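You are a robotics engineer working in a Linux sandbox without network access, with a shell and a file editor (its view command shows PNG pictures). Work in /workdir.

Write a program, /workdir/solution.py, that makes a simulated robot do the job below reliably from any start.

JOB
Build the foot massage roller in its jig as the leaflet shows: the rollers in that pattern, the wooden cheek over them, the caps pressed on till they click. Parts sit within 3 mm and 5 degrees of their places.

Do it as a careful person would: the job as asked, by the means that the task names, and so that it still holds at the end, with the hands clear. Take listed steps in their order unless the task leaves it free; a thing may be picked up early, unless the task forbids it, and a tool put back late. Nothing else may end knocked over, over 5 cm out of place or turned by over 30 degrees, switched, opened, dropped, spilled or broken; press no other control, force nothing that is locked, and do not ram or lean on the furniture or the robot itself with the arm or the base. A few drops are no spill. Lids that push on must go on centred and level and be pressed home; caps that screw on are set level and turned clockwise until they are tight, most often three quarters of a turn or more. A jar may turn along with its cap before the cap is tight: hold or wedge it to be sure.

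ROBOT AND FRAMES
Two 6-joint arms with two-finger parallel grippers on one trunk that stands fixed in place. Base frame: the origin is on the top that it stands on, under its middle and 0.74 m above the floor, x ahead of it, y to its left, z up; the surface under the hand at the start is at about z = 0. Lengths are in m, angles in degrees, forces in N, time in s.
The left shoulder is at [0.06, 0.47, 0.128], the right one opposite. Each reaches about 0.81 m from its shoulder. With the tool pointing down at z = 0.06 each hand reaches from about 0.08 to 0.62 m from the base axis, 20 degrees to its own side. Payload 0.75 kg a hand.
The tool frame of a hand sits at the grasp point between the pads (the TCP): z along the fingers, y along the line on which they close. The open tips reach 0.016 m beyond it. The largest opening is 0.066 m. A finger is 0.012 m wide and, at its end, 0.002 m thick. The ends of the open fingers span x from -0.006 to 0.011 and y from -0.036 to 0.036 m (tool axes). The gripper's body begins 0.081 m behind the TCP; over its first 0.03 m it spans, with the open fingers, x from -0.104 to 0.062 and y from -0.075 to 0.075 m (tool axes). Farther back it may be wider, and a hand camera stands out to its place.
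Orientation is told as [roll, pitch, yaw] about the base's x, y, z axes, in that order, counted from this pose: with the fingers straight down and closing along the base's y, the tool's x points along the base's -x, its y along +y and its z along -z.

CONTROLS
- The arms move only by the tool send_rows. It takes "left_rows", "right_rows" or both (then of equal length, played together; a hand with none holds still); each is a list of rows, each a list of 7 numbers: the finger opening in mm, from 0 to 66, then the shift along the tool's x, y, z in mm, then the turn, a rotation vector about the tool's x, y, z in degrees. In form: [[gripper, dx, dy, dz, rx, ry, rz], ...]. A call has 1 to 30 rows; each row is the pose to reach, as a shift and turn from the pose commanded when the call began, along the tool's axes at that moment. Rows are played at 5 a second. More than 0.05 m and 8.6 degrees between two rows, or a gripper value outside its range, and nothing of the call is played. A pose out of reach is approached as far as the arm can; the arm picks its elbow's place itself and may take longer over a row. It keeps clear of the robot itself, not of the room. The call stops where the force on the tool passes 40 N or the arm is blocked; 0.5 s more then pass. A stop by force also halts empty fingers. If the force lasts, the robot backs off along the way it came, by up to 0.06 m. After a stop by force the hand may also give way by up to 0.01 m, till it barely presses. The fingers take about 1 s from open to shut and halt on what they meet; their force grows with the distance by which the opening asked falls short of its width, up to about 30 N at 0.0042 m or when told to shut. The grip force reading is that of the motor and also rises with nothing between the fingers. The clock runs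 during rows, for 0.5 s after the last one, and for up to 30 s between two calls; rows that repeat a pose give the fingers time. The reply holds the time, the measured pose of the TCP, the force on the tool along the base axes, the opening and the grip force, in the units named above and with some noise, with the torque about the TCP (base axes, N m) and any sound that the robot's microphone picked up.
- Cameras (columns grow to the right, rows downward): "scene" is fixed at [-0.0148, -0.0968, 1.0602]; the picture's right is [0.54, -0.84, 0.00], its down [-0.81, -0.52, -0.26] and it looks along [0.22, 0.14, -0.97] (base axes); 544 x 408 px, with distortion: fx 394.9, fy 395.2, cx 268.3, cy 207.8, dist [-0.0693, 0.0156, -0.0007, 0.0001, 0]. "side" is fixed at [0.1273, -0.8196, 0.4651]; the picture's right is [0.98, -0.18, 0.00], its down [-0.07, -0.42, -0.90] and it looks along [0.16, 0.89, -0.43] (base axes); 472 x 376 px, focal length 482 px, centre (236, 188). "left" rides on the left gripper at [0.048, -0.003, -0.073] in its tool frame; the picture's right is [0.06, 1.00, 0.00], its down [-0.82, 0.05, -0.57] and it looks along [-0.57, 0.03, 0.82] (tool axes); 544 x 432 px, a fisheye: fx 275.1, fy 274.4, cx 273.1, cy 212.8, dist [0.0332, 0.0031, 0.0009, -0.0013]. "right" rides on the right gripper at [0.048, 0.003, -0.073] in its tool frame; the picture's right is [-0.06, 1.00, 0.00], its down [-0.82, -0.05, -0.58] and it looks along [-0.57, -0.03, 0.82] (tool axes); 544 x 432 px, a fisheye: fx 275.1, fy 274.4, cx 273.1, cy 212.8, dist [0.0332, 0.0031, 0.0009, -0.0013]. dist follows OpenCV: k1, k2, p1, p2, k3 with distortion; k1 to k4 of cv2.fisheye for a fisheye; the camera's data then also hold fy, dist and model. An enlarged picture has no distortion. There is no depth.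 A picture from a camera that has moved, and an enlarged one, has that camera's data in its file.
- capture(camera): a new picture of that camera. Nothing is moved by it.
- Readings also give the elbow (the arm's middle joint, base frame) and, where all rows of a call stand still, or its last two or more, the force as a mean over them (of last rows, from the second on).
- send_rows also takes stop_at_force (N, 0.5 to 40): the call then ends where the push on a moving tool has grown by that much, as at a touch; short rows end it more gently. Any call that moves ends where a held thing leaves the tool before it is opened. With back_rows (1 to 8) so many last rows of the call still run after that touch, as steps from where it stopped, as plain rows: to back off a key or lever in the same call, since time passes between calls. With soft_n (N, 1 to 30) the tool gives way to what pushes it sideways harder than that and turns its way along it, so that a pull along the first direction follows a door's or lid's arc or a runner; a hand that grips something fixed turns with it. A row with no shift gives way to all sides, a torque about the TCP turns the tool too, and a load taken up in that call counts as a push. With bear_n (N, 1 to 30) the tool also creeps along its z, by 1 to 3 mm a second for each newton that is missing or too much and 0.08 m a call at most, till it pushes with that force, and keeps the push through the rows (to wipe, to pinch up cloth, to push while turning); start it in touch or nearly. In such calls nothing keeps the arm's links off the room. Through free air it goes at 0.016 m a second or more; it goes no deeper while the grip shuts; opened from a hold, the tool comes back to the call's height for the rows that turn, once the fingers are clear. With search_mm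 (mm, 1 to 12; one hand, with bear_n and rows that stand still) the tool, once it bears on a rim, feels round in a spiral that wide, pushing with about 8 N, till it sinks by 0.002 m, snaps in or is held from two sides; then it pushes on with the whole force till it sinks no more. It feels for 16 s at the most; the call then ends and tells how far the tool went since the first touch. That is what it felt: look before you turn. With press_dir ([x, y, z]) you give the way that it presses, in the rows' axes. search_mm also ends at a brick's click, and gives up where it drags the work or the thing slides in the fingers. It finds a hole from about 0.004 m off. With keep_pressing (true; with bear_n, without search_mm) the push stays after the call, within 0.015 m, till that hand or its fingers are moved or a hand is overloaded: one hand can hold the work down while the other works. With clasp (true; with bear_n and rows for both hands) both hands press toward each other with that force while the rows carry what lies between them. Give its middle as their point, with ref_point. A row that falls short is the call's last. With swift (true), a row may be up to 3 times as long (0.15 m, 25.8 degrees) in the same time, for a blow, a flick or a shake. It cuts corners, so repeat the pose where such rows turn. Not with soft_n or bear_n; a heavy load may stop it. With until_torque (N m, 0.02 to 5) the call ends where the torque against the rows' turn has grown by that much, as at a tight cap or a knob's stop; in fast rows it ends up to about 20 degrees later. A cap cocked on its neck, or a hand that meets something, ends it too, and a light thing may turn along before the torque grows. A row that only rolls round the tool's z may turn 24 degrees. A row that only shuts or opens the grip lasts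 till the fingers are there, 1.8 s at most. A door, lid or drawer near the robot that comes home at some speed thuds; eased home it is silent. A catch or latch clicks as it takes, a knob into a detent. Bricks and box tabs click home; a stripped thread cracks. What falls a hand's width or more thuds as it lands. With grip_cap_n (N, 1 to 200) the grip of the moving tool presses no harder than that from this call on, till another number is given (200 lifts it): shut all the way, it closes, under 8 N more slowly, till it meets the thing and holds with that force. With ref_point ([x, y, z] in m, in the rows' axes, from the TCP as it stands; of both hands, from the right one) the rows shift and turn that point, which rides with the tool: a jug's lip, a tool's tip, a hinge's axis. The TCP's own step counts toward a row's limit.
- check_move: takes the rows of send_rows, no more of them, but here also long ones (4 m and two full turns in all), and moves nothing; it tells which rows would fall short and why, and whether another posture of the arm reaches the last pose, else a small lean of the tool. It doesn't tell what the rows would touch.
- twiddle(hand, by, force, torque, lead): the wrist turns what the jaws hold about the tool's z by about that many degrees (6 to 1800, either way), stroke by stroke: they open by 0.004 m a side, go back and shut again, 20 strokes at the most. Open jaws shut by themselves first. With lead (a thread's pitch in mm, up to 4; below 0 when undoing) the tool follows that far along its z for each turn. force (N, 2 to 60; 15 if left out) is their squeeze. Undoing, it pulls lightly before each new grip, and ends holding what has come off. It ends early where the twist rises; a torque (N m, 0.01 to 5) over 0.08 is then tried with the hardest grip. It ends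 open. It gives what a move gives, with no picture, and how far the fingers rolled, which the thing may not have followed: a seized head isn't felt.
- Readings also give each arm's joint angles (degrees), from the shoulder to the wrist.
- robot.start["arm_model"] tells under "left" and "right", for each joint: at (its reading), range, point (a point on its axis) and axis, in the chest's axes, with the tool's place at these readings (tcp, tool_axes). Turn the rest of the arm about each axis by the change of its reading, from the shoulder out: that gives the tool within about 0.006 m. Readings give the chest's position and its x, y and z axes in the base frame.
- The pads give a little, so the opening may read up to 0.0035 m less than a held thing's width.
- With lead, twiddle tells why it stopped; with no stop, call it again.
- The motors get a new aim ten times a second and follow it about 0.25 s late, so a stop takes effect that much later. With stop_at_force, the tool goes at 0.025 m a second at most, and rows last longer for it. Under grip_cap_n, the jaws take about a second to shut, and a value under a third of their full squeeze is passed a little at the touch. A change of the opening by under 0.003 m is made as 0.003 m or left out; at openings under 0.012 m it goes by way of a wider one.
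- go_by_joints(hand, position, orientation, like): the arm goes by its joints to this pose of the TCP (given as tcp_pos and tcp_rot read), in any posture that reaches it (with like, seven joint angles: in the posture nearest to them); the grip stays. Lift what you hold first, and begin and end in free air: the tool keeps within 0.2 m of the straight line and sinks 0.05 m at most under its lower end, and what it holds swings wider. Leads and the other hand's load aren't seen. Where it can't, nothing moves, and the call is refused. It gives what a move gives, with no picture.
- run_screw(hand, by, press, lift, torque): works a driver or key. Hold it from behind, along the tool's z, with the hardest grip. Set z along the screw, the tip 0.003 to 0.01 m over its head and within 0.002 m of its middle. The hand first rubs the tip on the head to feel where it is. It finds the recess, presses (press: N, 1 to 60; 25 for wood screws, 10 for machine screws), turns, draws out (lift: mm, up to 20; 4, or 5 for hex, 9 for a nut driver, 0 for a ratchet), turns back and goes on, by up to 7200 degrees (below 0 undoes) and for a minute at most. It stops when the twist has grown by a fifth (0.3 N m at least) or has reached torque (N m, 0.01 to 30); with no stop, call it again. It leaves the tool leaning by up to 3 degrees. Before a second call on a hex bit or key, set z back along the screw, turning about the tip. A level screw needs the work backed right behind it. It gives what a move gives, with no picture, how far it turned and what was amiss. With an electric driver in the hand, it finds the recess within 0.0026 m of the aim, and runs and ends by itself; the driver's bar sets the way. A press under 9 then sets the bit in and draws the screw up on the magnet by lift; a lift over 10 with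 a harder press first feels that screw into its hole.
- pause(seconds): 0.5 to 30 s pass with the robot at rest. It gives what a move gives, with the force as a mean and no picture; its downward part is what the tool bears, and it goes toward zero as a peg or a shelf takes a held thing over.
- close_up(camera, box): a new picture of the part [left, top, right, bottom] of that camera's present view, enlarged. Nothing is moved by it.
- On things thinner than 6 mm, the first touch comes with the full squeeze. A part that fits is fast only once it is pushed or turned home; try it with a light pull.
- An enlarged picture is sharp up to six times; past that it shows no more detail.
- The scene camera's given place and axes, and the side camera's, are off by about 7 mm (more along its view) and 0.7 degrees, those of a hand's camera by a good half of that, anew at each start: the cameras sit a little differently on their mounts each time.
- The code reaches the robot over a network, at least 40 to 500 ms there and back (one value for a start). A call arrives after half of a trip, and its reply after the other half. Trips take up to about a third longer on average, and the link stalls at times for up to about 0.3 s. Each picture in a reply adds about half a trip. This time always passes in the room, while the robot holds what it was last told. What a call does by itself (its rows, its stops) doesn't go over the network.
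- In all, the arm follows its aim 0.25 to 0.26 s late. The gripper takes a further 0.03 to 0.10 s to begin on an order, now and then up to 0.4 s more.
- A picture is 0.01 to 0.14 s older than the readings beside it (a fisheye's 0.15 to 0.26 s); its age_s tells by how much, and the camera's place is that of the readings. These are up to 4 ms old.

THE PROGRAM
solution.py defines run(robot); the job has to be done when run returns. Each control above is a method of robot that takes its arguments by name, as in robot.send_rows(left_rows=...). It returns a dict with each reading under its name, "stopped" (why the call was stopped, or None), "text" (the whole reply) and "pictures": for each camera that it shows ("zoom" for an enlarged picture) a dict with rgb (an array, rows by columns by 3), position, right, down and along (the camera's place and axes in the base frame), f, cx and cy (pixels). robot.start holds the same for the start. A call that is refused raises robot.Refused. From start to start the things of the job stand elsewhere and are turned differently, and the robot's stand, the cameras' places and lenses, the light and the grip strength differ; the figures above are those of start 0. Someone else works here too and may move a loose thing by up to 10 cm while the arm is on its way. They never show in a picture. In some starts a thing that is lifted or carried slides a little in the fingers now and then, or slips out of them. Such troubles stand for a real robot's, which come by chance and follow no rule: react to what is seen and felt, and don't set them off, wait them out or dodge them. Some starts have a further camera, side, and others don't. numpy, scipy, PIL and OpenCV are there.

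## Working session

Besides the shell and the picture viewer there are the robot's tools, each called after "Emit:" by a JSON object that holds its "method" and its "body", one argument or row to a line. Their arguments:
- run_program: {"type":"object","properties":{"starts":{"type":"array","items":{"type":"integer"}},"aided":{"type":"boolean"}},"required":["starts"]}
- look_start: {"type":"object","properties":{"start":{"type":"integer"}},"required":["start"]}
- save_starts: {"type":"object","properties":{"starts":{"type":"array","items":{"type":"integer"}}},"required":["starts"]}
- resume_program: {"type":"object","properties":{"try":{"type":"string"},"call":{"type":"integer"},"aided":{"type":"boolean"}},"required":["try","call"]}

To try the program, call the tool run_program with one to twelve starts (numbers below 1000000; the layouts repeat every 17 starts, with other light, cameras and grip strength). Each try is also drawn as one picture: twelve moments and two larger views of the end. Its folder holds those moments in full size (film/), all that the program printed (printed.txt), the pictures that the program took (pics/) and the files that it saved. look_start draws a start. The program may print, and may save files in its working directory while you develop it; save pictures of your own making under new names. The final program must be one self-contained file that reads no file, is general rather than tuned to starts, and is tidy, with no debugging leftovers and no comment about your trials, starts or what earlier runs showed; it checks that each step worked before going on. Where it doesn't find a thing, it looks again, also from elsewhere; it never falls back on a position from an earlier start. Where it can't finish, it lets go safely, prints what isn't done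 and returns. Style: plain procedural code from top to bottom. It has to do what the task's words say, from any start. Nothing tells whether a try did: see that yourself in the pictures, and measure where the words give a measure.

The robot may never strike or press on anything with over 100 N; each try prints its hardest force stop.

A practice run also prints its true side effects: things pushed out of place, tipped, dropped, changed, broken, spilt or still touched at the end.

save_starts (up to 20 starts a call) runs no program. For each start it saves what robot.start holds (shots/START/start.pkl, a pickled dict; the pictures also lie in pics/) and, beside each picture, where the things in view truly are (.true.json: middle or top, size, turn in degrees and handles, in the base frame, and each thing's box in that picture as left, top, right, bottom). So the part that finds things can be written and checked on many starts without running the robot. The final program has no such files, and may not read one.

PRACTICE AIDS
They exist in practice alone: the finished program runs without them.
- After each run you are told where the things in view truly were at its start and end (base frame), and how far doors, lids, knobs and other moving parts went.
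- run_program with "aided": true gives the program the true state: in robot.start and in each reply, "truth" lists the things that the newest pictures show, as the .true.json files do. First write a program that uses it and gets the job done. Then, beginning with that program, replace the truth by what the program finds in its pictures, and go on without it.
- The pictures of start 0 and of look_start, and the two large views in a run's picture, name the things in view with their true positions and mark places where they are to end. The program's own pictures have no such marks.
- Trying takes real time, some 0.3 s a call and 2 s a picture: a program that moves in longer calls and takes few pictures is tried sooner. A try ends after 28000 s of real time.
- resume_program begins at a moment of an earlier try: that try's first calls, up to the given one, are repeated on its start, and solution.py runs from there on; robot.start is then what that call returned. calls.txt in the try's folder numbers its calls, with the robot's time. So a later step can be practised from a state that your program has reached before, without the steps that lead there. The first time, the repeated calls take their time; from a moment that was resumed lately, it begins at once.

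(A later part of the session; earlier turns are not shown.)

```bash
cd /workdir; cat src/c_arm.py src/d_calib.py src/e_parts.py src/f_room.py
```

```text
# ---------------------------------------------------------------- the arms

JOINTS = [0, 1, 3, 4, 5, 6]
LINK_MASSES = np.array([0.8, 0.32, 0.41, 0.12, 0.75])


def make_arm(robot, side):
    start, model = robot.start, robot.start["arm_model"][side]
    chest = pose(np.array(start["chest axes"]).T, start["chest position"])
    arm = SimpleNamespace(robot=robot, side=side, sign=1 if side == "left" else -1, gap=66 * MM, holds=None)
    arm.zero, arm.limits = np.radians(model["at"])[JOINTS], np.radians(model["range"])[JOINTS]
    arm.axes = unit(np.array(model["axis"])[JOINTS] @ chest[:3, :3].T)
    arm.points = apply(chest, np.array(model["point"])[JOINTS])
    arm.home = chest @ pose(turn(turn_vector(np.array(model["tool_axes"]).T)), model["tcp"])
    arm.mount = inverse(arm.home) @ camera_pose(start["pictures"][side])
    arm.errors, arm.trim, arm.adrift, arm.heard_click = np.zeros(18), np.zeros((2, 6)), True, False
    arm.joints = arm.aim = arm.zero
    return arm


def chain(arm, joints):
    """The tool's pose, its Jacobian and the places of the joints."""
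    frame, axes, points = np.eye(4), [], []
    for axis, point, angle in zip(arm.axes, arm.points, joints - arm.zero):
        axes.append(frame[:3, :3] @ axis)
        points.append(apply(frame, point))
        rotation = turn(axis * angle)
        frame = frame @ pose(rotation, point - rotation @ point)
    tool, axes, points = frame @ arm.home, np.array(axes), np.array(points)
    return tool, np.hstack([np.cross(axes, tool[:3, 3] - points), axes]).T, points


def gravity_load(arm, joints):
    """The torque of the arm's own weight about each joint, in N m."""
    tool, jacobian, points = chain(arm, joints)
    centres = np.vstack([(points[1:-1] + points[2:]) / 2, points[-1] + 20 * MM * tool[:3, 2]])
    torques = np.einsum("jlc,cj->jl", np.cross(centres - points[:, None], -9.81 * EZ), jacobian[3:])
    return np.triu(torques, -1) @ LINK_MASSES


def pose_error(wanted, actual):
    return np.r_[wanted[:3, 3] - actual[:3, 3], turn_vector(wanted[:3, :3] @ actual[:3, :3].T)]


def read_joints(arm, reply):
    """The joint readings, refined by the finer reading of the tool's pose."""
    joints = np.radians(reply[arm.side + "_joint angles"])[JOINTS]
    rotation = Rotation.from_euler("xyz", reply[arm.side + "_tcp_rot"], degrees=True).as_matrix() @ TOOL_DOWN
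    tool, jacobian, _ = chain(arm, joints)
    weighted = jacobian.T * [36, 36, 36, 1, 1, 1]
    error = pose_error(pose(rotation, reply[arm.side + "_tcp_pos"]), tool)
    return joints + np.linalg.solve(weighted @ jacobian + np.eye(6), weighted @ error)


def solve_joints(arm, tool, joints):
    """The joint angles near the given ones that come closest to a pose, and whether they reach it."""
    for _ in range(30):
        actual, jacobian, _ = chain(arm, joints)
        error = pose_error(tool, actual)
        if abs(error).max() < 2e-5:
            return joints, True
        step = np.linalg.solve(jacobian.T @ jacobian + 1e-5 * np.eye(6), jacobian.T @ error)
        joints = np.clip(joints + step * min(1, 0.4 / abs(step).max()), *arm.limits.T)
    return joints, False

# ---------------------------------------------------------------- the hand's shape, in the tool's frame

# Sections of a finger in mm: z, x from and to, y from and to (counted from the pad).
FINGER_SECTIONS = np.array([[-79, -24, 24, 5, 27], [-42, -28, 28, 4, 27], [-30, -21, 22, 3, 27],
                            [-15, -13, 16, 2, 16], [16, -5, 10, 0, 2.5]]) * MM
# Boxes in mm: the rail, the fisheye camera, the bracket opposite, the wrist.
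BODY_BOXES = np.array([[[-25, -75, -115], [28, 75, -79]], [[28, -22, -110], [62, 22, -76]],
                       [[-118, -24, -152], [-25, 24, -97]], [[-35, -40, -230], [35, 40, -115]]]) * MM
# The corners of a finger as its camera sees it.
FINGER_CORNERS = np.array([[14.8, 15.4, -15], [9, 0.1, 16.3], [-1.1, -0.1, 15.8], [-14.25, 3.5, -20]]) * MM


def box_surface(low, high, spacing):
    ticks = [np.linspace(a, b, int(np.ceil((b - a) / spacing)) + 1) for a, b in zip(low, high)]
    grid = np.stack(np.meshgrid(*ticks), -1).reshape(-1, len(low))
    return grid[((grid == low) | (grid == high)).any(1)]


@lru_cache
def finger_points(gap):
    """Points on the surface of the finger on the side of +y."""
    rows = []
    for z in np.linspace(FINGER_SECTIONS[0, 0], FINGER_SECTIONS[-1, 0], 20):
        x0, x1, y0, y1 = (np.interp(z, FINGER_SECTIONS[:, 0], column) for column in FINGER_SECTIONS.T[1:])
        rows += [(x, y + gap / 2, z) for x, y in box_surface((x0, y0), (x1, y1), 7 * MM)]
    return np.array(rows)


@lru_cache
def hand_points(gap):
    body = [box_surface(low, high, (8 if high[2] > -0.1 else 16) * MM) for low, high in BODY_BOXES]
    return np.vstack([finger_points(gap), finger_points(gap) * [1, -1, 1], *body])


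def finger_outline(gap):
    rows = []
    for sign in (1, -1):
        near, near_tip, far_tip, far = (FINGER_CORNERS + gap / 2 * EY) * [1, sign, 1]
        rows += [line(near, near_tip, 14, EX, DARK), line(near_tip, far_tip, 8, EZ, DARK),
                 line(far_tip, far, 14, -EX, DARK)]
    return np.vstack(rows)


def hide(picture, points):
    """Marks what lies behind the hull of these points (camera's frame) as hidden."""
    mask = picture.setdefault("hidden", np.zeros(picture["rgb"].shape[:2], np.uint8))
    cv2.fillConvexPoly(mask, cv2.convexHull(np.round(project(picture, points)).astype(np.int32)), 1)


def hide_fingers(picture, arm):
    to_camera = inverse(arm.mount @ nudge(arm.errors[12:]))
    for sign in (1, -1):
        hide(picture, apply(to_camera, finger_points(arm.gap) * [1, sign, 1]))


# ---------------------------------------------------------------- calibration

# An arm's errors: the offsets of its joints, their sag for each N m, and the seat of its camera.
USUAL_SAG = np.array([0, 0, -0.12, 0.4, -0.25, 0]) * DEG
ERROR_SPREAD = np.r_[np.array([1, 1, 1, 3, 3, 3]) * DEG, np.array([0.001, 0.03, 0.05, 0.15, 0.15, 0.001]) * DEG,
                     np.repeat([1 * MM, 0.2 * DEG], 3)]


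def joint_errors(arm, joints, errors):
    return errors[:6] + errors[6:12] * gravity_load(arm, joints)


def true_tool(arm, joints):
    return chain(arm, joints + joint_errors(arm, joints, arm.errors))[0]


def true_eye(picture, errors):
    """Where the camera that took a picture really stood."""
    eye = picture["told"] @ nudge(errors[-6:])
    if picture["arm"] is None:
        return eye
    arm, joints = picture["arm"], picture["joints"]
    return chain(arm, joints + joint_errors(arm, joints, errors))[0] @ inverse(chain(arm, joints)[0]) @ eye


def fit_camera_seat(arm, pictures):
    """Finds how the camera sits on the hand from where the open fingers show in its pictures."""
    views = [(picture, lambda six: inverse(arm.mount @ nudge(six)), lambda _: finger_outline(arm.gap))
             for picture in pictures]
    spread = np.repeat([4 * MM, 0.4 * DEG], 3)
    seat, _ = fit_edges(views, np.zeros(6), np.zeros(6), spread, [45, 40, 30, 24, 16, 10, 6, 4, 3, 2])
    arm.errors = np.r_[np.zeros(6), USUAL_SAG, seat]
    for picture in pictures:
        hide_fingers(picture, arm)


def fit_errors(world, pictures):
    """Fits the jig's place and the errors of both arms and the scene camera to pictures of the jig.

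    Returns, for each picture, the share of the jig's outline that the result meets.
    """
    left, right = world.arms
    slots = {"scene": slice(3, 9), "left": slice(9, 27), "right": slice(27, 45)}
    expected = np.r_[world.jig[:2, 3], turn_vector(world.jig[:3, :3])[2], np.zeros(6), left.errors, right.errors]
    spread = np.r_[20 * MM, 20 * MM, 3 * DEG, np.repeat([8 * MM, 0.6 * DEG], 3), ERROR_SPREAD, ERROR_SPREAD]

    def place(picture):
        return lambda values: inverse(true_eye(picture, values[slots[picture["camera"]]])) @ flat_pose(*values[:3])

    views = [(picture, place(picture), jig_outline) for picture in pictures]
    sightings = [(where, *locate_jig(picture, where(expected))) for picture, where, _ in views]
    corners = np.array([[0, -0.1, 0.03], [0, 0.1, 0.03], [0, 0, ROD_TOP]])

    def misfit(scaled):
        values = expected + scaled * spread
        misses = [(apply(where(values), corners) - apply(seen, corners)).ravel() / (0.006 * length(seen[:3, 3]))
                  for where, seen, share in sightings if share > 0.55]
        return np.concatenate([scaled, *misses])

    values = expected + spread * least_squares(misfit, np.zeros(45), loss="soft_l1", max_nfev=25).x
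    values, shares = fit_edges(views, values, expected, spread, [5, 3, 2, 1.5])
    world.jig = flat_pose(*values[:3])
    world.scene_errors, left.errors, right.errors = (values[slot] for slot in slots.values())
    return shares

# ---------------------------------------------------------------- the parts

def lathe(profile, mirrored=True):
    """Points on a turned shape, from pairs of radius and height in mm."""
    profile = profile + [(radius, -z) for radius, z in profile if mirrored and z]
    return np.vstack([ring(z * MM * EZ, radius * MM, 48, ANY)[:, :3] for radius, z in profile])


def slab(half, profile):
    """Points on a plate whose corners are those of a turned shape, set half apart."""
    points = lathe(profile)
    return points + np.sign(points + 1e-9) * [*half, 0]


def shape(points, width, face, bores, cue):
    return SimpleNamespace(points=points, width=width * MM, half=points.max(0), face=face * MM, bores=bores,
                           cue=np.array(cue, float))


BORE_RADIUS, CHEEK_CORNER = 4.6 * MM, 12 * MM
CHEEK_CORE = np.array([25 * MM, 88 * MM]) - CHEEK_CORNER
SHAPES = {
    "wood": shape(lathe([(14, 13), (17, 10)]), 34, 14, [1], [-1.5, 0, 1.5]),
    "orange": shape(lathe([(13.5, 13), (15.5, 8.5), (16.6, 4.3), (17, 0)]), 34, 13.5, [1], [-1, 0, 1]),
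    "teal": shape(lathe([(15, 13), (16.5, 11.2)]), 34, 15, [1], [1, -1, 0]),
    "cheek": shape(slab(CHEEK_CORE, [(11, 7), (12, 5.5)]), 50, 0, [0, 1, 2], [-0.7, 0.3, 1.3]),
    "cap": shape(lathe([(7.5, 8), (9.3, 7.2), (10, 5.5), (10, -8)], mirrored=False), 20, 0, [], DARK),
}


def silhouette(points, to_camera, count, cue):
    """The outline of a convex shape as a camera sees it."""
    seen = apply(to_camera, points)
    seen = seen @ swing(EZ, seen.mean(0))
    flat = seen[:, :2] / seen[:, 2:]
    order = ConvexHull(flat).vertices
    order = np.r_[order, order[0]]
    run = np.r_[0, np.cumsum(length(np.diff(flat[order], axis=0)))]
    at = np.linspace(0, run[-1], count, endpoint=False)
    index = np.searchsorted(run, at, "right") - 1
    start, end = points[order[index]], points[order[index + 1]]
    places = start + (end - start) * ((at - run[index]) / np.diff(run)[index])[:, None]
    return edge(places, unit(end - start), places, cue)


def part_outline(kind, to_camera):
    """The silhouette of a part and, where an end face shows, its bores and its rim."""
    form, facing = SHAPES[kind], unit(inverse(to_camera)[:3, 3])[2]
    rows = [silhouette(form.points, to_camera, 96 if kind == "cheek" else 48, form.cue)]
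    if abs(facing) > 0.4:
        out = np.sign(facing) * EZ
        rows += [ring(rod_foot(bore) + out * (form.half[2] - 1.5 * MM), BORE_RADIUS, 16, DARK) for bore in form.bores]
        if form.face and picture_scale(to_camera):
            rows.append(ring(out * form.half[2], form.face, 24, ANY))
    return np.vstack(rows)


def picture_scale(to_camera):
    return length(to_camera[:3, 3]) < 0.17


def fit_part(picture, kind, frame, guess, spread, widest):
    """Refines a part's pose, guessed in a frame that is given in the camera's, by steps along that frame's axes.

    Returns the pose in the camera's frame and the share of the outline that is met.
    """
    pixels_per_mm = picture["f"] * MM / length(frame[:3, 3])
    reaches = np.geomspace(widest / MM * pixels_per_mm, max(0.8 * pixels_per_mm, 1.8), 7)
    view = (picture, lambda six: frame @ nudge(six) @ guess, lambda seen: part_outline(kind, seen))
    six, shares = fit_edges([view], np.zeros(6), np.zeros(6), spread, reaches)
    return frame @ nudge(six) @ guess, shares[0]

# ---------------------------------------------------------------- what the hands must keep clear of

def block(frame, centre, half, radius=0.0):
    """A box, widened round its z axis by a radius: a cylinder where it has no width of its own."""
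    return inverse(frame @ shift(centre)), np.array(half, float), radius


def post(frame, foot, radius, top):
    return block(frame, foot + top / 2 * EZ, [0, 0, top / 2], radius)


def part_block(kind, place):
    half = SHAPES[kind].half
    if kind == "cheek":
        return block(place, np.zeros(3), [*CHEEK_CORE, half[2]], CHEEK_CORNER)
    return block(place, np.zeros(3), [0, 0, half[2]], SHAPES[kind].width / 2)


def fixtures(world):
    """Blocks for the jig, the leaflet, the bench's posts and the feet of the mast and the arms."""
    base = np.eye(4)
    blocks = [block(world.jig, PLATE_TOP / 2 * EZ, [*PLATE_HALF, PLATE_TOP / 2]),
              block(world.jig, STACK_FOOT / 2 * EZ, [*FRAME_HALF, STACK_FOOT / 2]),
              block(world.leaflet, [LEAFLET_HALF[0], 0, -70 * MM], [*LEAFLET_HALF + 3 * MM, 75 * MM]),
              post(base, np.zeros(3), 53 * MM, 0.04), post(base, np.zeros(3), 40 * MM, 0.7)]
    blocks += [post(world.jig, rod_foot(rod), ROD_RADIUS, ROD_TOP) for rod in range(3)]
    for arm in world.arms:
        foot = arm.points[0] * [1, 1, 0]
        blocks += [post(base, foot, 103 * MM, 12 * MM), post(base, foot, 72 * MM, 0.16),
                   block(base, foot + [-0.13, 0, 0.035], [0.07, 0.055, 0.035]),
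                   post(world.jig, BENCH_POST * [1, arm.sign, 0], 30 * MM, SHELF_CORNER[2])]
    return blocks


def without(parts, gone):
    return [part for part in parts if part is not gone]


def obstacles(world, but=None):
    """Blocks for everything that a hand may meet, except the ground and one part."""
    shelf = block(world.jig, SHELF_CORNER + [0.2, 0, 0.1], [0.2, 0.7, 0.1])
    parts = without(world.parts + world.built, but)
    return [shelf, *fixtures(world), *(part_block(part.kind, part.pose) for part in parts)]


def ground(world, points):
    """The height of the mat or the table under each point."""
    over_mat = (abs(apply(inverse(world.jig), points)[..., :2]) < MAT_HALF + 2 * MM).all(-1)
    return np.where(over_mat, MAT_TOP, 0.0)


def clearance(points, blocks):
    """How near the points come to any of the blocks, up to 5 cm."""
    middle, nearest = points.mean(0), 50 * MM
    spread = length(points - middle).max()
    for to_block, half, radius in blocks:
        if length(np.maximum(abs(apply(to_block, middle)) - half, 0)) < spread + radius + nearest:
            beyond = abs(apply(to_block, points)) - half
            nearest = min(nearest, np.maximum(length(np.maximum(beyond[:, :2], 0)) - radius, beyond[:, 2]).min())
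    return nearest
```

```bash
cd /workdir; cat src/g_move.py src/h_find.py src/h_survey.py
```

```text
# ---------------------------------------------------------------- moving

def reach(arm, tool):
    """The joint readings at which the tool truly has this pose, and whether the arm gets there with ease."""
    offset = tool[:3, 3] - 0.2 * tool[:3, 2] - arm.points[0]
    bearing = np.arctan2(offset[1], offset[0])
    roll = (np.arctan2(-tool[0, 1], tool[1, 1]) - bearing + np.pi) % (2 * np.pi) - np.pi
    guess = np.array([bearing * arm.axes[0, 2], 0, 90 * DEG, 0, 85 * DEG, roll * np.sign(arm.axes[5, 2])])
    joints, reached = solve_joints(arm, tool, guess)
    joints = joints - joint_errors(arm, joints, arm.errors)
    inside = (abs(joints - arm.limits.mean(1)) < np.ptp(arm.limits, axis=1) / 2 - 4 * DEG).all()
    return joints, reached and inside and joints[2] > 30 * DEG and joints[4] > 12 * DEG


def motor_aim(arm, joints, direction, push=0.0):
    """What to command so that soft joints, moving in these directions against friction, stop at these angles.

    With a push (N) the tool then presses down with about that force.
    """
    load = gravity_load(arm, joints) + push * chain(arm, joints)[1][2]
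    sag = np.array([0, 0.125, 0.125, 0.4, 0.4, 0]) * load
    friction = np.array([0.17, 0.17 + 0.06 * abs(load[1]), 0.38, 0.14, 0.17, 0.18])
    return joints + (direction * friction - sag) * DEG + arm.trim[0] + direction * arm.trim[1]


def take_reading(arm, reply):
    arm.joints, arm.reply = read_joints(arm, reply), reply
    arm.heard_click |= any(word in str(reply.get("heard")) for word in ("snap", "click"))
    return reply


def play(arm, aims, **options):
    """Commands a list of joint angles, a row each. Returns whether they were played to the end."""
    poses = [chain(arm, arm.aim)[0]]
    for before, after in zip([arm.aim, *aims], aims):
        change = pose_error(chain(arm, after)[0], poses[-1])
        count = int(max(length(change[:3]) / (45 * MM), length(change[3:]) / (7.8 * DEG))) + 1
        poses += [chain(arm, joints)[0] for joints in np.linspace(before, after, count + 1)[1:]]
    for first in range(0, len(poses) - 1, 22):
        steps = [inverse(poses[first]) @ later for later in poses[first + 1:first + 23]]
        opening = 0 if arm.holds else min(arm.gap / MM, 66)
        rows = [[opening, *step[:3, 3] / MM, *turn_vector(step[:3, :3]) / DEG] for step in steps]
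        reply = take_reading(arm, arm.robot.send_rows(**{arm.side + "_rows": np.array(rows).tolist()}, **options))
        if reply["stopped"] or "out of reach" in reply["text"]:
            note("STOP", reply["stopped"], reply["text"][reply["text"].find("out of reach"):][50:140] if not reply["stopped"] else "", arm.joints / DEG)  # DEV
            arm.aim, arm.adrift = motor_aim(arm, arm.joints, 0), True
            return False
    arm.aim = aims[-1]
    return True


def heading(change):
    return np.clip(change / (0.15 * DEG), -1, 1)


def follow(arm, path):
    """Moves through a list of joint readings, leading each joint by its friction."""
    path = np.array([arm.joints, *path])
    directions = heading(path - path[np.maximum(np.arange(len(path)) - 3, 0)])
    return play(arm, [motor_aim(arm, joints, direction) for joints, direction in zip(path[1:], directions[1:])])


def eased(count):
    return (1 - np.cos(np.arange(1, count + 1) * np.pi / count)) / 2


def joint_leg(arm, start, end):
    change = pose_error(chain(arm, end)[0], chain(arm, start)[0])
    count = int(max(length(change[:3]) / (28 * MM), abs(end - start).max() / (5 * DEG))) + 2
    return [start + share * (end - start) for share in eased(count)]


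def glide(arm, tool, stride=12 * MM):
    """Moves the tool to a pose along a straight line."""
    start = true_tool(arm, arm.joints)
    change = pose_error(tool, start)
    count = int(max(length(change[:3]) / stride, length(change[3:]) / (4 * DEG))) + 2
    return follow(arm, [reach(arm, pose(turn(share * change[3:]) @ start[:3, :3], start[:3, 3] + share * change[:3]))[0]
                        for share in eased(count)])


def settle(arm, tool, level, upright, attempts=7):
    """Corrects the tool's pose by the readings. The wrist, whose steps are finer, does the last of it."""
    goal = reach(arm, tool)[0]
    for attempt in range(attempts):
        miss = pose_error(tool, true_tool(arm, arm.joints))
        if length(miss[:2]) < level and abs(miss[2]) < upright and length(miss[3:]) < 1.5 * DEG:
            note("settled", attempt, miss[:3] / MM, length(miss[3:]) / DEG)  # DEV
            return
        change = goal - arm.joints
        change[0] *= abs(change[0]) > 0.2 * DEG
        change[1:3] *= abs(miss[2]) > upright or abs(change[1:3]).max() > 0.4 * DEG
        sway = chain(arm, arm.joints)[1][:2]
        left_over = sway @ (goal - arm.joints - change)
        change[3:5] += np.linalg.solve(sway[:, 3:5].T @ sway[:, 3:5] + 0.001 * np.eye(2), sway[:, 3:5].T @ left_over)
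        wanted = arm.joints + change
        if not follow(arm, [wanted, wanted]):
            return
        short = np.clip(wanted - arm.joints, -0.5 * DEG, 0.5 * DEG)
        arm.trim = np.clip(arm.trim + 0.22 * np.array([short, short * heading(change)]), -0.4 * DEG, 0.4 * DEG)
    note("not settled", pose_error(tool, true_tool(arm, arm.joints))[:3] / MM, arm.trim.ravel() / DEG)  # DEV


def moving_points(arm):
    """The hand and what it holds, in the tool's frame."""
    if not arm.holds:
        return hand_points(arm.gap)
    return np.vstack([hand_points(arm.gap), apply(arm.holds.pose, SHAPES[arm.holds.kind].points)])


def travel(world, arm, tool):
    """Takes the tool to a pose: up, across at the lowest height that is clear, and down."""
    blocks, points, routes = obstacles(world), moving_points(arm), []
    start, goal = true_tool(arm, arm.joints), reach(arm, tool)[0]
    ends = [(end[:3, 3], clearance(apply(end, points), blocks)) for end in (start, tool)]
    for height in (0.1, 0.16, 0.21, 0.25, 0.3):
        corners = [reach(arm, shift((height - end[2, 3]) * EZ) @ end)[0] for end in (start, tool)
                   if end[2, 3] < height - 5 * MM]
        corners = [arm.joints, *corners, goal]
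        path = [joints for a, b in zip(corners, corners[1:]) for joints in joint_leg(arm, a, b)]
        lack = 0
        for place in (true_tool(arm, joints) for joints in path):
            wanted = min([20 * MM] + [free - 2 * MM + 0.2 * length(place[:3, 3] - end) for end, free in ends])
            lack += max(0, wanted - clearance(apply(place, points), blocks))
        routes.append((lack + 0.02 * height, path))
        if lack == 0:
            break
    arrived = follow(arm, min(routes, key=lambda route: route[0])[1])
    if arm.adrift and arrived:
        retake_command(arm)
    return arrived


def retake_command(arm):
    """After a stop the commanded pose is unknown; an absolute move sets it anew."""
    tool = chain(arm, arm.aim)[0]
    orientation = Rotation.from_matrix(tool[:3, :3] @ TOOL_DOWN).as_euler("xyz", degrees=True)
    try:
        take_reading(arm, arm.robot.go_by_joints(hand=arm.side, position=tool[:3, 3].tolist(),
                                                 orientation=orientation.tolist()))
        arm.adrift = False
    except arm.robot.Refused:
        pass


def park(world, arm):
    home = pose(tool_turn(0, 0), arm.points[0] * [1, 1, 0] + [0.2, 0, 0.25])
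    if length(true_tool(arm, arm.joints)[:3, 3] - home[:3, 3]) > 40 * MM:
        travel(world, arm, home)


def take_turn(world, arm):
    """Gets the other arm out of this one's way."""
    for other in world.arms:
        if other is not arm:
            park(world, other)


def look(arm, spot=None, radius=0.0):
    """A picture by the hand's camera once the arm is at rest; with a spot, enlarged round it."""
    take_reading(arm, arm.robot.pause(seconds=0.5))
    if spot is None:
        picture = dict(arm.robot.capture(camera=arm.side)["pictures"][arm.side])
    else:
        whole = arm.robot.start["pictures"][arm.side]
        seen = apply(inverse(true_tool(arm, arm.joints) @ arm.mount @ nudge(arm.errors[12:])), spot)
        size = np.array(whole["rgb"].shape[1::-1])
        half = np.clip(whole["f"] * radius / length(seen), 45, 200)
        centre = np.clip(project(whole, seen), half, size - half)
        box = np.round([*centre - half, *centre + half]).astype(int).tolist()
        picture = dict(arm.robot.close_up(camera=arm.side, box=box)["pictures"]["zoom"])
    picture.update(camera=arm.side, arm=arm, joints=arm.joints, told=camera_pose(picture))
    picture["eye"] = true_eye(picture, arm.errors)
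    keep(picture)  # DEV
    return picture

# ---------------------------------------------------------------- finding parts

def hide_fixtures(world, picture):
    """Marks the parts of a picture in which the fingers or anything fixed or built cover the table."""
    hide_fingers(picture, picture["arm"])
    blocks = fixtures(world) + [part_block(part.kind, part.pose) for part in world.built]
    for to_block, half, radius in blocks:
        corners = box_surface(-half - 1e-6, half + 1e-6, 30 * MM)
        points = apply(inverse(to_block @ picture["eye"]), corners[:, None] + ring(0, radius, 12, ANY)[:, :3]).reshape(-1, 3)
        points = points[points[:, 2] > 0.3 * length(points)]
        if len(points) > 2:
            hide(picture, points)


def blobs(world, picture):
    """Places where something of a part's size and hue stands out from the table: (contrast, kind, pose)."""
    step, eye = 2 * MM, picture["eye"][:3, 3]
    half = 0.36 if picture.get("model") else 0.14
    window = shift([*(eye + (0.3 if picture.get("model") else 1) * eye[2] / -picture["eye"][2, 2] * picture["eye"][:3, 2])[:2], 0])
    colours, valid, places = seen_from_above(picture, inverse(picture["eye"]) @ window, (half, half), 20 * MM, step)
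    places = apply(window, places)
    valid &= (abs(apply(inverse(world.jig), places)[..., :2]) < BENCH_HALF).all(-1)
    valid &= length((places - eye)[..., :2]) < 1.4 * eye[2]
    logs = np.log(colours + 12)
    found = []
    for kind in ("wood", "teal", "cap", "cheek"):
        likeness = np.where(valid, cv2.GaussianBlur(logs @ -SHAPES[kind].cue.astype(np.float32), (0, 0), 1), np.nan)
        if kind == "cheek":
            inner = np.array([[x, y, 0] for x in (-15, 15) for y in (-70, -25, 25, 70)]) * MM
            outer = np.array([[x, y, 0] for x in (-38, 38) for y in (-70, -25, 25, 70)] + [[x, y, 0] for x in (-12, 12) for y in (-102, 102)]) * MM
            yaws = np.arange(0, 180, 10) * DEG
        else:
            inner = ring(0, SHAPES[kind].width * 0.3, 6, ANY)[:, :3]
            outer, yaws = ring(0, SHAPES[kind].width * 0.9, 12, ANY)[:, :3], [0]
        padded, scores = np.pad(likeness, 60, constant_values=np.nan), []
        stride = 2 if kind == "cheek" else 1
        for yaw in yaws:
            levels = []
            for offsets, fill, rank in ((inner, -9, 0.35), (outer, 9, 0.6)):
                stack = [padded[60 + row:, 60 + column:][:len(likeness):stride, :len(likeness):stride]
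                         for column, row, _ in np.round(offsets @ turn(-yaw * EZ) / step).astype(int)]
                levels.append(np.sort(np.nan_to_num(stack, nan=fill), 0)[int(rank * len(stack))])
            scores.append(cv2.GaussianBlur(np.maximum(levels[0] - levels[1], 0), (0, 0), 1.5))
        best, turned = np.max(scores, 0), np.argmax(scores, 0)
        peaks = (best == cv2.dilate(best, np.ones((15, 15)))) & (best > 0.08)
        for row, column in zip(*np.nonzero(peaks)):
            found.append((best[row, column], kind, pose(turn(yaws[turned[row, column]] * EZ), places[row * stride, column * stride])))
    return sorted(found, key=lambda blob: -blob[0])


def colour_of(picture, kind, to_camera):
    """The part's median colour, as logarithms of red, green and blue."""
    points = silhouette(SHAPES[kind].points, to_camera, 24, ANY)[:, :3]
    pixels = project(picture, apply(to_camera, np.vstack([points * 0.55, points * 0.75])))
    return np.log(np.median(sample(picture, pixels, 0.8), 0) + 4)


def in_view(picture, kind, place):
    to_camera = inverse(picture["eye"]) @ place
    points = silhouette(SHAPES[kind].points, to_camera, 24, ANY)[:, :3]
    return in_picture(picture, project(picture, apply(to_camera, points))).mean()


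def sunk(world, kind, place):
    """How far a pose puts the part's lowest point under the ground."""
    points = apply(place, SHAPES[kind].points)
    return (ground(world, points) - points[:, 2]).max()


def fit_loose(world, picture, kind, guess, tilt, widest):
    """Refines the pose of a part on the table, whose tilt may be so far off: (its merit, the pose)."""
    level = shift(guess[:3, 3])
    spread = np.array([6 * MM, 6 * MM, 2 * MM, tilt, tilt, 12 * DEG])
    seen, share = fit_part(picture, kind, inverse(picture["eye"]) @ level, inverse(level) @ guess, spread, widest)
    found = picture["eye"] @ seen
    depth, sight = sunk(world, kind, found), unit(picture["eye"][:3, 3] - found[:3, 3])
    found[:3, 3] += sight / sight[2] * np.clip(depth - np.clip(depth, -1.5 * MM, 1.5 * MM), -3 * MM, 6 * MM)
    return share - 0.08 * (found[2, 2] < 0.7), found


def examine(world, picture, kind, place, hopeless=0.0, enough=0.95):
    """The pose near a place, standing, leaning or lying, that explains the picture best: (its merit, the pose)."""
    form, floor = SHAPES[kind], ground(world, place[:3, 3])
    upright = pose(swing(place[:3, 2], EZ) @ place[:3, :3], [*place[:2, 3], floor + form.half[2]])
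    guesses = [(upright, 0.05 * DEG, 7 * MM), (upright, 0.05 * DEG, 3 * MM)]
    if np.ptp(ground(world, apply(upright, form.points * 1.15))) > 0:
        guesses += [(upright, (4 if kind == "cheek" else 14) * DEG, 7 * MM)]
    if place[2, 2] < np.cos(2 * DEG):
        guesses += [(place, 6 * DEG, 4 * MM)]
    if kind != "cheek":
        guesses += [(pose(turn(yaw * EZ) @ turn(85 * DEG * EX), [*place[:2, 3], floor + form.half[0]]), 12 * DEG, 7 * MM)
                    for yaw in np.arange(0, 360, 45) * DEG]
    best = (0.0, place)
    for guess in guesses:
        best = max(best, fit_loose(world, picture, kind, *guess), key=lambda fit: fit[0])
        if not hopeless < best[0] < enough:
            return best
    tilt = 0.05 * DEG if best[1][2, 2] > np.cos(1 * DEG) else 4 * DEG
    return max(best, fit_loose(world, picture, kind, best[1], tilt, 2.5 * MM), key=lambda fit: fit[0])


def identify(world, picture, kind, place):
    """The part that a blob is, judged by hue and outline, or None."""
    if in_view(picture, kind, place) < (0.5 if kind == "cheek" else 0.8):
        return None
    red, green, blue = colour_of(picture, kind, inverse(picture["eye"]) @ place)
    hues = {"wood": (red - green, -0.05, 0.43), "orange": (red - blue, 0.95, 9), "teal": (red - green, -9, -0.4),
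            "cap": (abs(red - blue), 0, 0.45), "cheek": (red - green, 0.05, 0.6)}
    best = None
    for name in ("wood", "orange") if kind == "wood" else (kind,):
        hue, low, high = hues[name]
        doubt = 1.5 * max(low - hue, hue - high, 0)
        if doubt < 0.25:
            merit, found = examine(world, picture, name, place, 0.28, 0.9)
            if merit - doubt > (best.merit if best else 0.68):
                best = SimpleNamespace(kind=name, pose=found, merit=merit - doubt,
                                       distance=length(found[:3, 3] - picture["eye"][:3, 3]))
    return best


def overlaps(part, point):
    return clearance(point[None], [part_block(part.kind, part.pose)]) < 5 * MM


def survey(world, picture):
    """Brings the list of loose parts up to date with a picture. A part's merit grows with each sighting."""
    hide_fixtures(world, picture)
    sightings = []
    for contrast, kind, place in sorted(blobs(world, picture), key=lambda blob: blob[1] == "cap"):
        if contrast > (0.42 if kind == "cap" else 0.17) and not any(overlaps(part, place[:3, 3]) for part in sightings):
            part = identify(world, picture, kind, place)
            if part and not any(overlaps(other, part.pose[:3, 3]) for other in sightings):
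                sightings.append(part)
    for known in world.parts:
        away = known.pose[:3, 3] - picture["eye"][:3, 3]
        again = [part for part in sightings if part.kind == known.kind and length((part.pose - known.pose)[:2, 3]) < 22 * MM]
        if again:
            sightings = without(sightings, again[0])
            known.merit = min(known.merit + again[0].merit, 2.5)
            if again[0].distance < max(1.1 * known.distance, 0.27):
                known.pose, known.distance = again[0].pose, again[0].distance
        elif in_view(picture, known.kind, known.pose) > 0.95 and length(away[:2]) < -away[2]:
            known.merit -= 0.7
    world.parts = [part for part in world.parts if part.merit > 0] + sightings

# ---------------------------------------------------------------- getting to know the table

# Views of the jig for the right arm: the tool's x, y, z from the jig in mm, its yaw and lean in degrees.
JIG_VIEWS = [(-25, -300, 200, 90, 0), (-20, -110, 215, 130, 0), (-15, -100, 210, 90, 0), (-15, -75, 215, 70, 22),
             (-25, -105, 215, 0, 0), (-110, -160, 215, 55, -14), (-135, -150, 160, 40, 0)]
# Spots on the left half of the table, each with the tool's yaw in degrees: the usual sweep, and a wider one.
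SWEEP = [(0.1, 0.08, -60), (0.04, 0.25, 0), (0.18, 0.33, 0), (0.33, 0.33, 0), (0.48, 0.33, 0), (0.38, 0.1, -30)]
WIDE_SWEEP = [(0.3, 0.02, -90), (0.36, 0.2, 40), (0.58, 0.25, -40), (0.55, 0.5, 0), (0.3, 0.52, 40), (0.2, 0.2, -90),
              (-0.02, 0.15, -130)]


def view_pose(world, arm, spot, distance, yaw, slant=0.0):
    """A clear pose in reach from which the camera sees a spot beyond the fingers, or None."""
    blocks = obstacles(world)
    for lean in sorted(np.arange(-24, 49, 12) * DEG, key=lambda lean: abs(lean - slant - DEG)):
        for turned in np.array([0, 30, -30]) * DEG:
            rotation = tool_turn(yaw + turned, lean)
            tool = pose(rotation, spot - rotation @ (arm.mount[:3, 3] + distance * turn(-7 * DEG * EY) @ EZ))
            if tool[2, 3] > 80 * MM and reach(arm, tool)[1] and clearance(apply(tool, moving_points(arm)), blocks) > 25 * MM:
                return tool
    return None


def go_to_view(world, arm, spot, distance, yaw, slant=0.0):
    tool = view_pose(world, arm, np.array(spot), distance, yaw, slant)
    if tool is not None:
        take_turn(world, arm)
        travel(world, arm, tool)
    return tool is not None


def scene_picture(world):
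    picture = dict(world.robot.capture(camera="scene")["pictures"]["scene"])
    picture.update(camera="scene", arm=None, told=camera_pose(picture), eye=camera_pose(picture))
    return picture


def glimpse_jig(world, picture):
    """Takes the jig's rough place from one picture. Returns whether it shows there."""
    seen, share = locate_jig(picture, inverse(picture["eye"]) @ world.jig)
    note("glimpse", share)  # DEV
    if share > 0.45:
        found = picture["eye"] @ seen
        world.jig = flat_pose(*found[:2, 3], turn_vector(found[:3, :3])[2])
        world.leaflet = leaflet_pose(world.jig, LEAFLET_PLACE)
    return share > 0.45


def calibrate(world):
    """Finds the jig, the leaflet, the arms' errors and the parts near the jig. Returns whether that worked."""
    for arm in world.arms:
        park(world, arm)
    scene, pictures = scene_picture(world), []
    if not glimpse_jig(world, scene) and not any(
            go_to_view(world, arm, world.jig[:3, 3], 0.4, -arm.sign * 60 * DEG, 24 * DEG) and glimpse_jig(world, look(arm))
            for arm in world.arms):
        return False
    for arm in world.arms:
        take_turn(world, arm)
        own = []
        for x, y, z, yaw, lean in JIG_VIEWS:
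            view = pose(tool_turn(-arm.sign * yaw * DEG, lean * DEG), np.array([x, -arm.sign * y, z]) * MM)
            travel(world, arm, world.jig @ view)
            own.append(look(arm))
        fit_camera_seat(arm, own)
        pictures += own
    shares = fit_errors(world, [scene, *pictures])
    note("jig", world.jig[:2, 3] / MM, turn_vector(world.jig[:3, :3])[2] / DEG, np.array(shares))  # DEV
    if np.median(np.reshape(shares[1:], (2, -1)), 1).min() < 0.5:
        return False
    scene["eye"] = true_eye(scene, world.scene_errors)
    for picture in pictures:
        picture["eye"] = true_eye(picture, picture["arm"].errors)
    locate_leaflet(world, [scene, *pictures])
    for picture in pictures:
        survey(world, picture)
    return True


def look_over(world, arm, spot, distance, yaw):
    if go_to_view(world, arm, [*spot[:2], 20 * MM], distance, yaw):
        survey(world, look(arm))


def knows_of(world, kinds):
    return all(sum(part.kind == kind for part in world.parts) >= kinds.count(kind) for kind in kinds)


def sweep(world, spots, kinds):
    """Looks over the table with one hand after the other till loose parts of all these kinds are known."""
    for arm in world.arms[::-1]:
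        for x, y, yaw in spots:
            if not knows_of(world, kinds):
                look_over(world, arm, [x, arm.sign * y], 0.32, arm.sign * yaw * DEG)


def look_round(world, spot, kinds):
    """Looks round the spot from which a part has strayed, from more sides while any of these kinds is missing."""
    arm = min(world.arms, key=lambda arm: length(arm.points[1] - spot))
    bearing = np.arctan2(*(spot - arm.points[1])[1::-1])
    for turned in np.array([0, 70, -70]) * DEG:
        look_over(world, arm, spot, 0.29, bearing + turned)
        if knows_of(world, kinds):
            break
```

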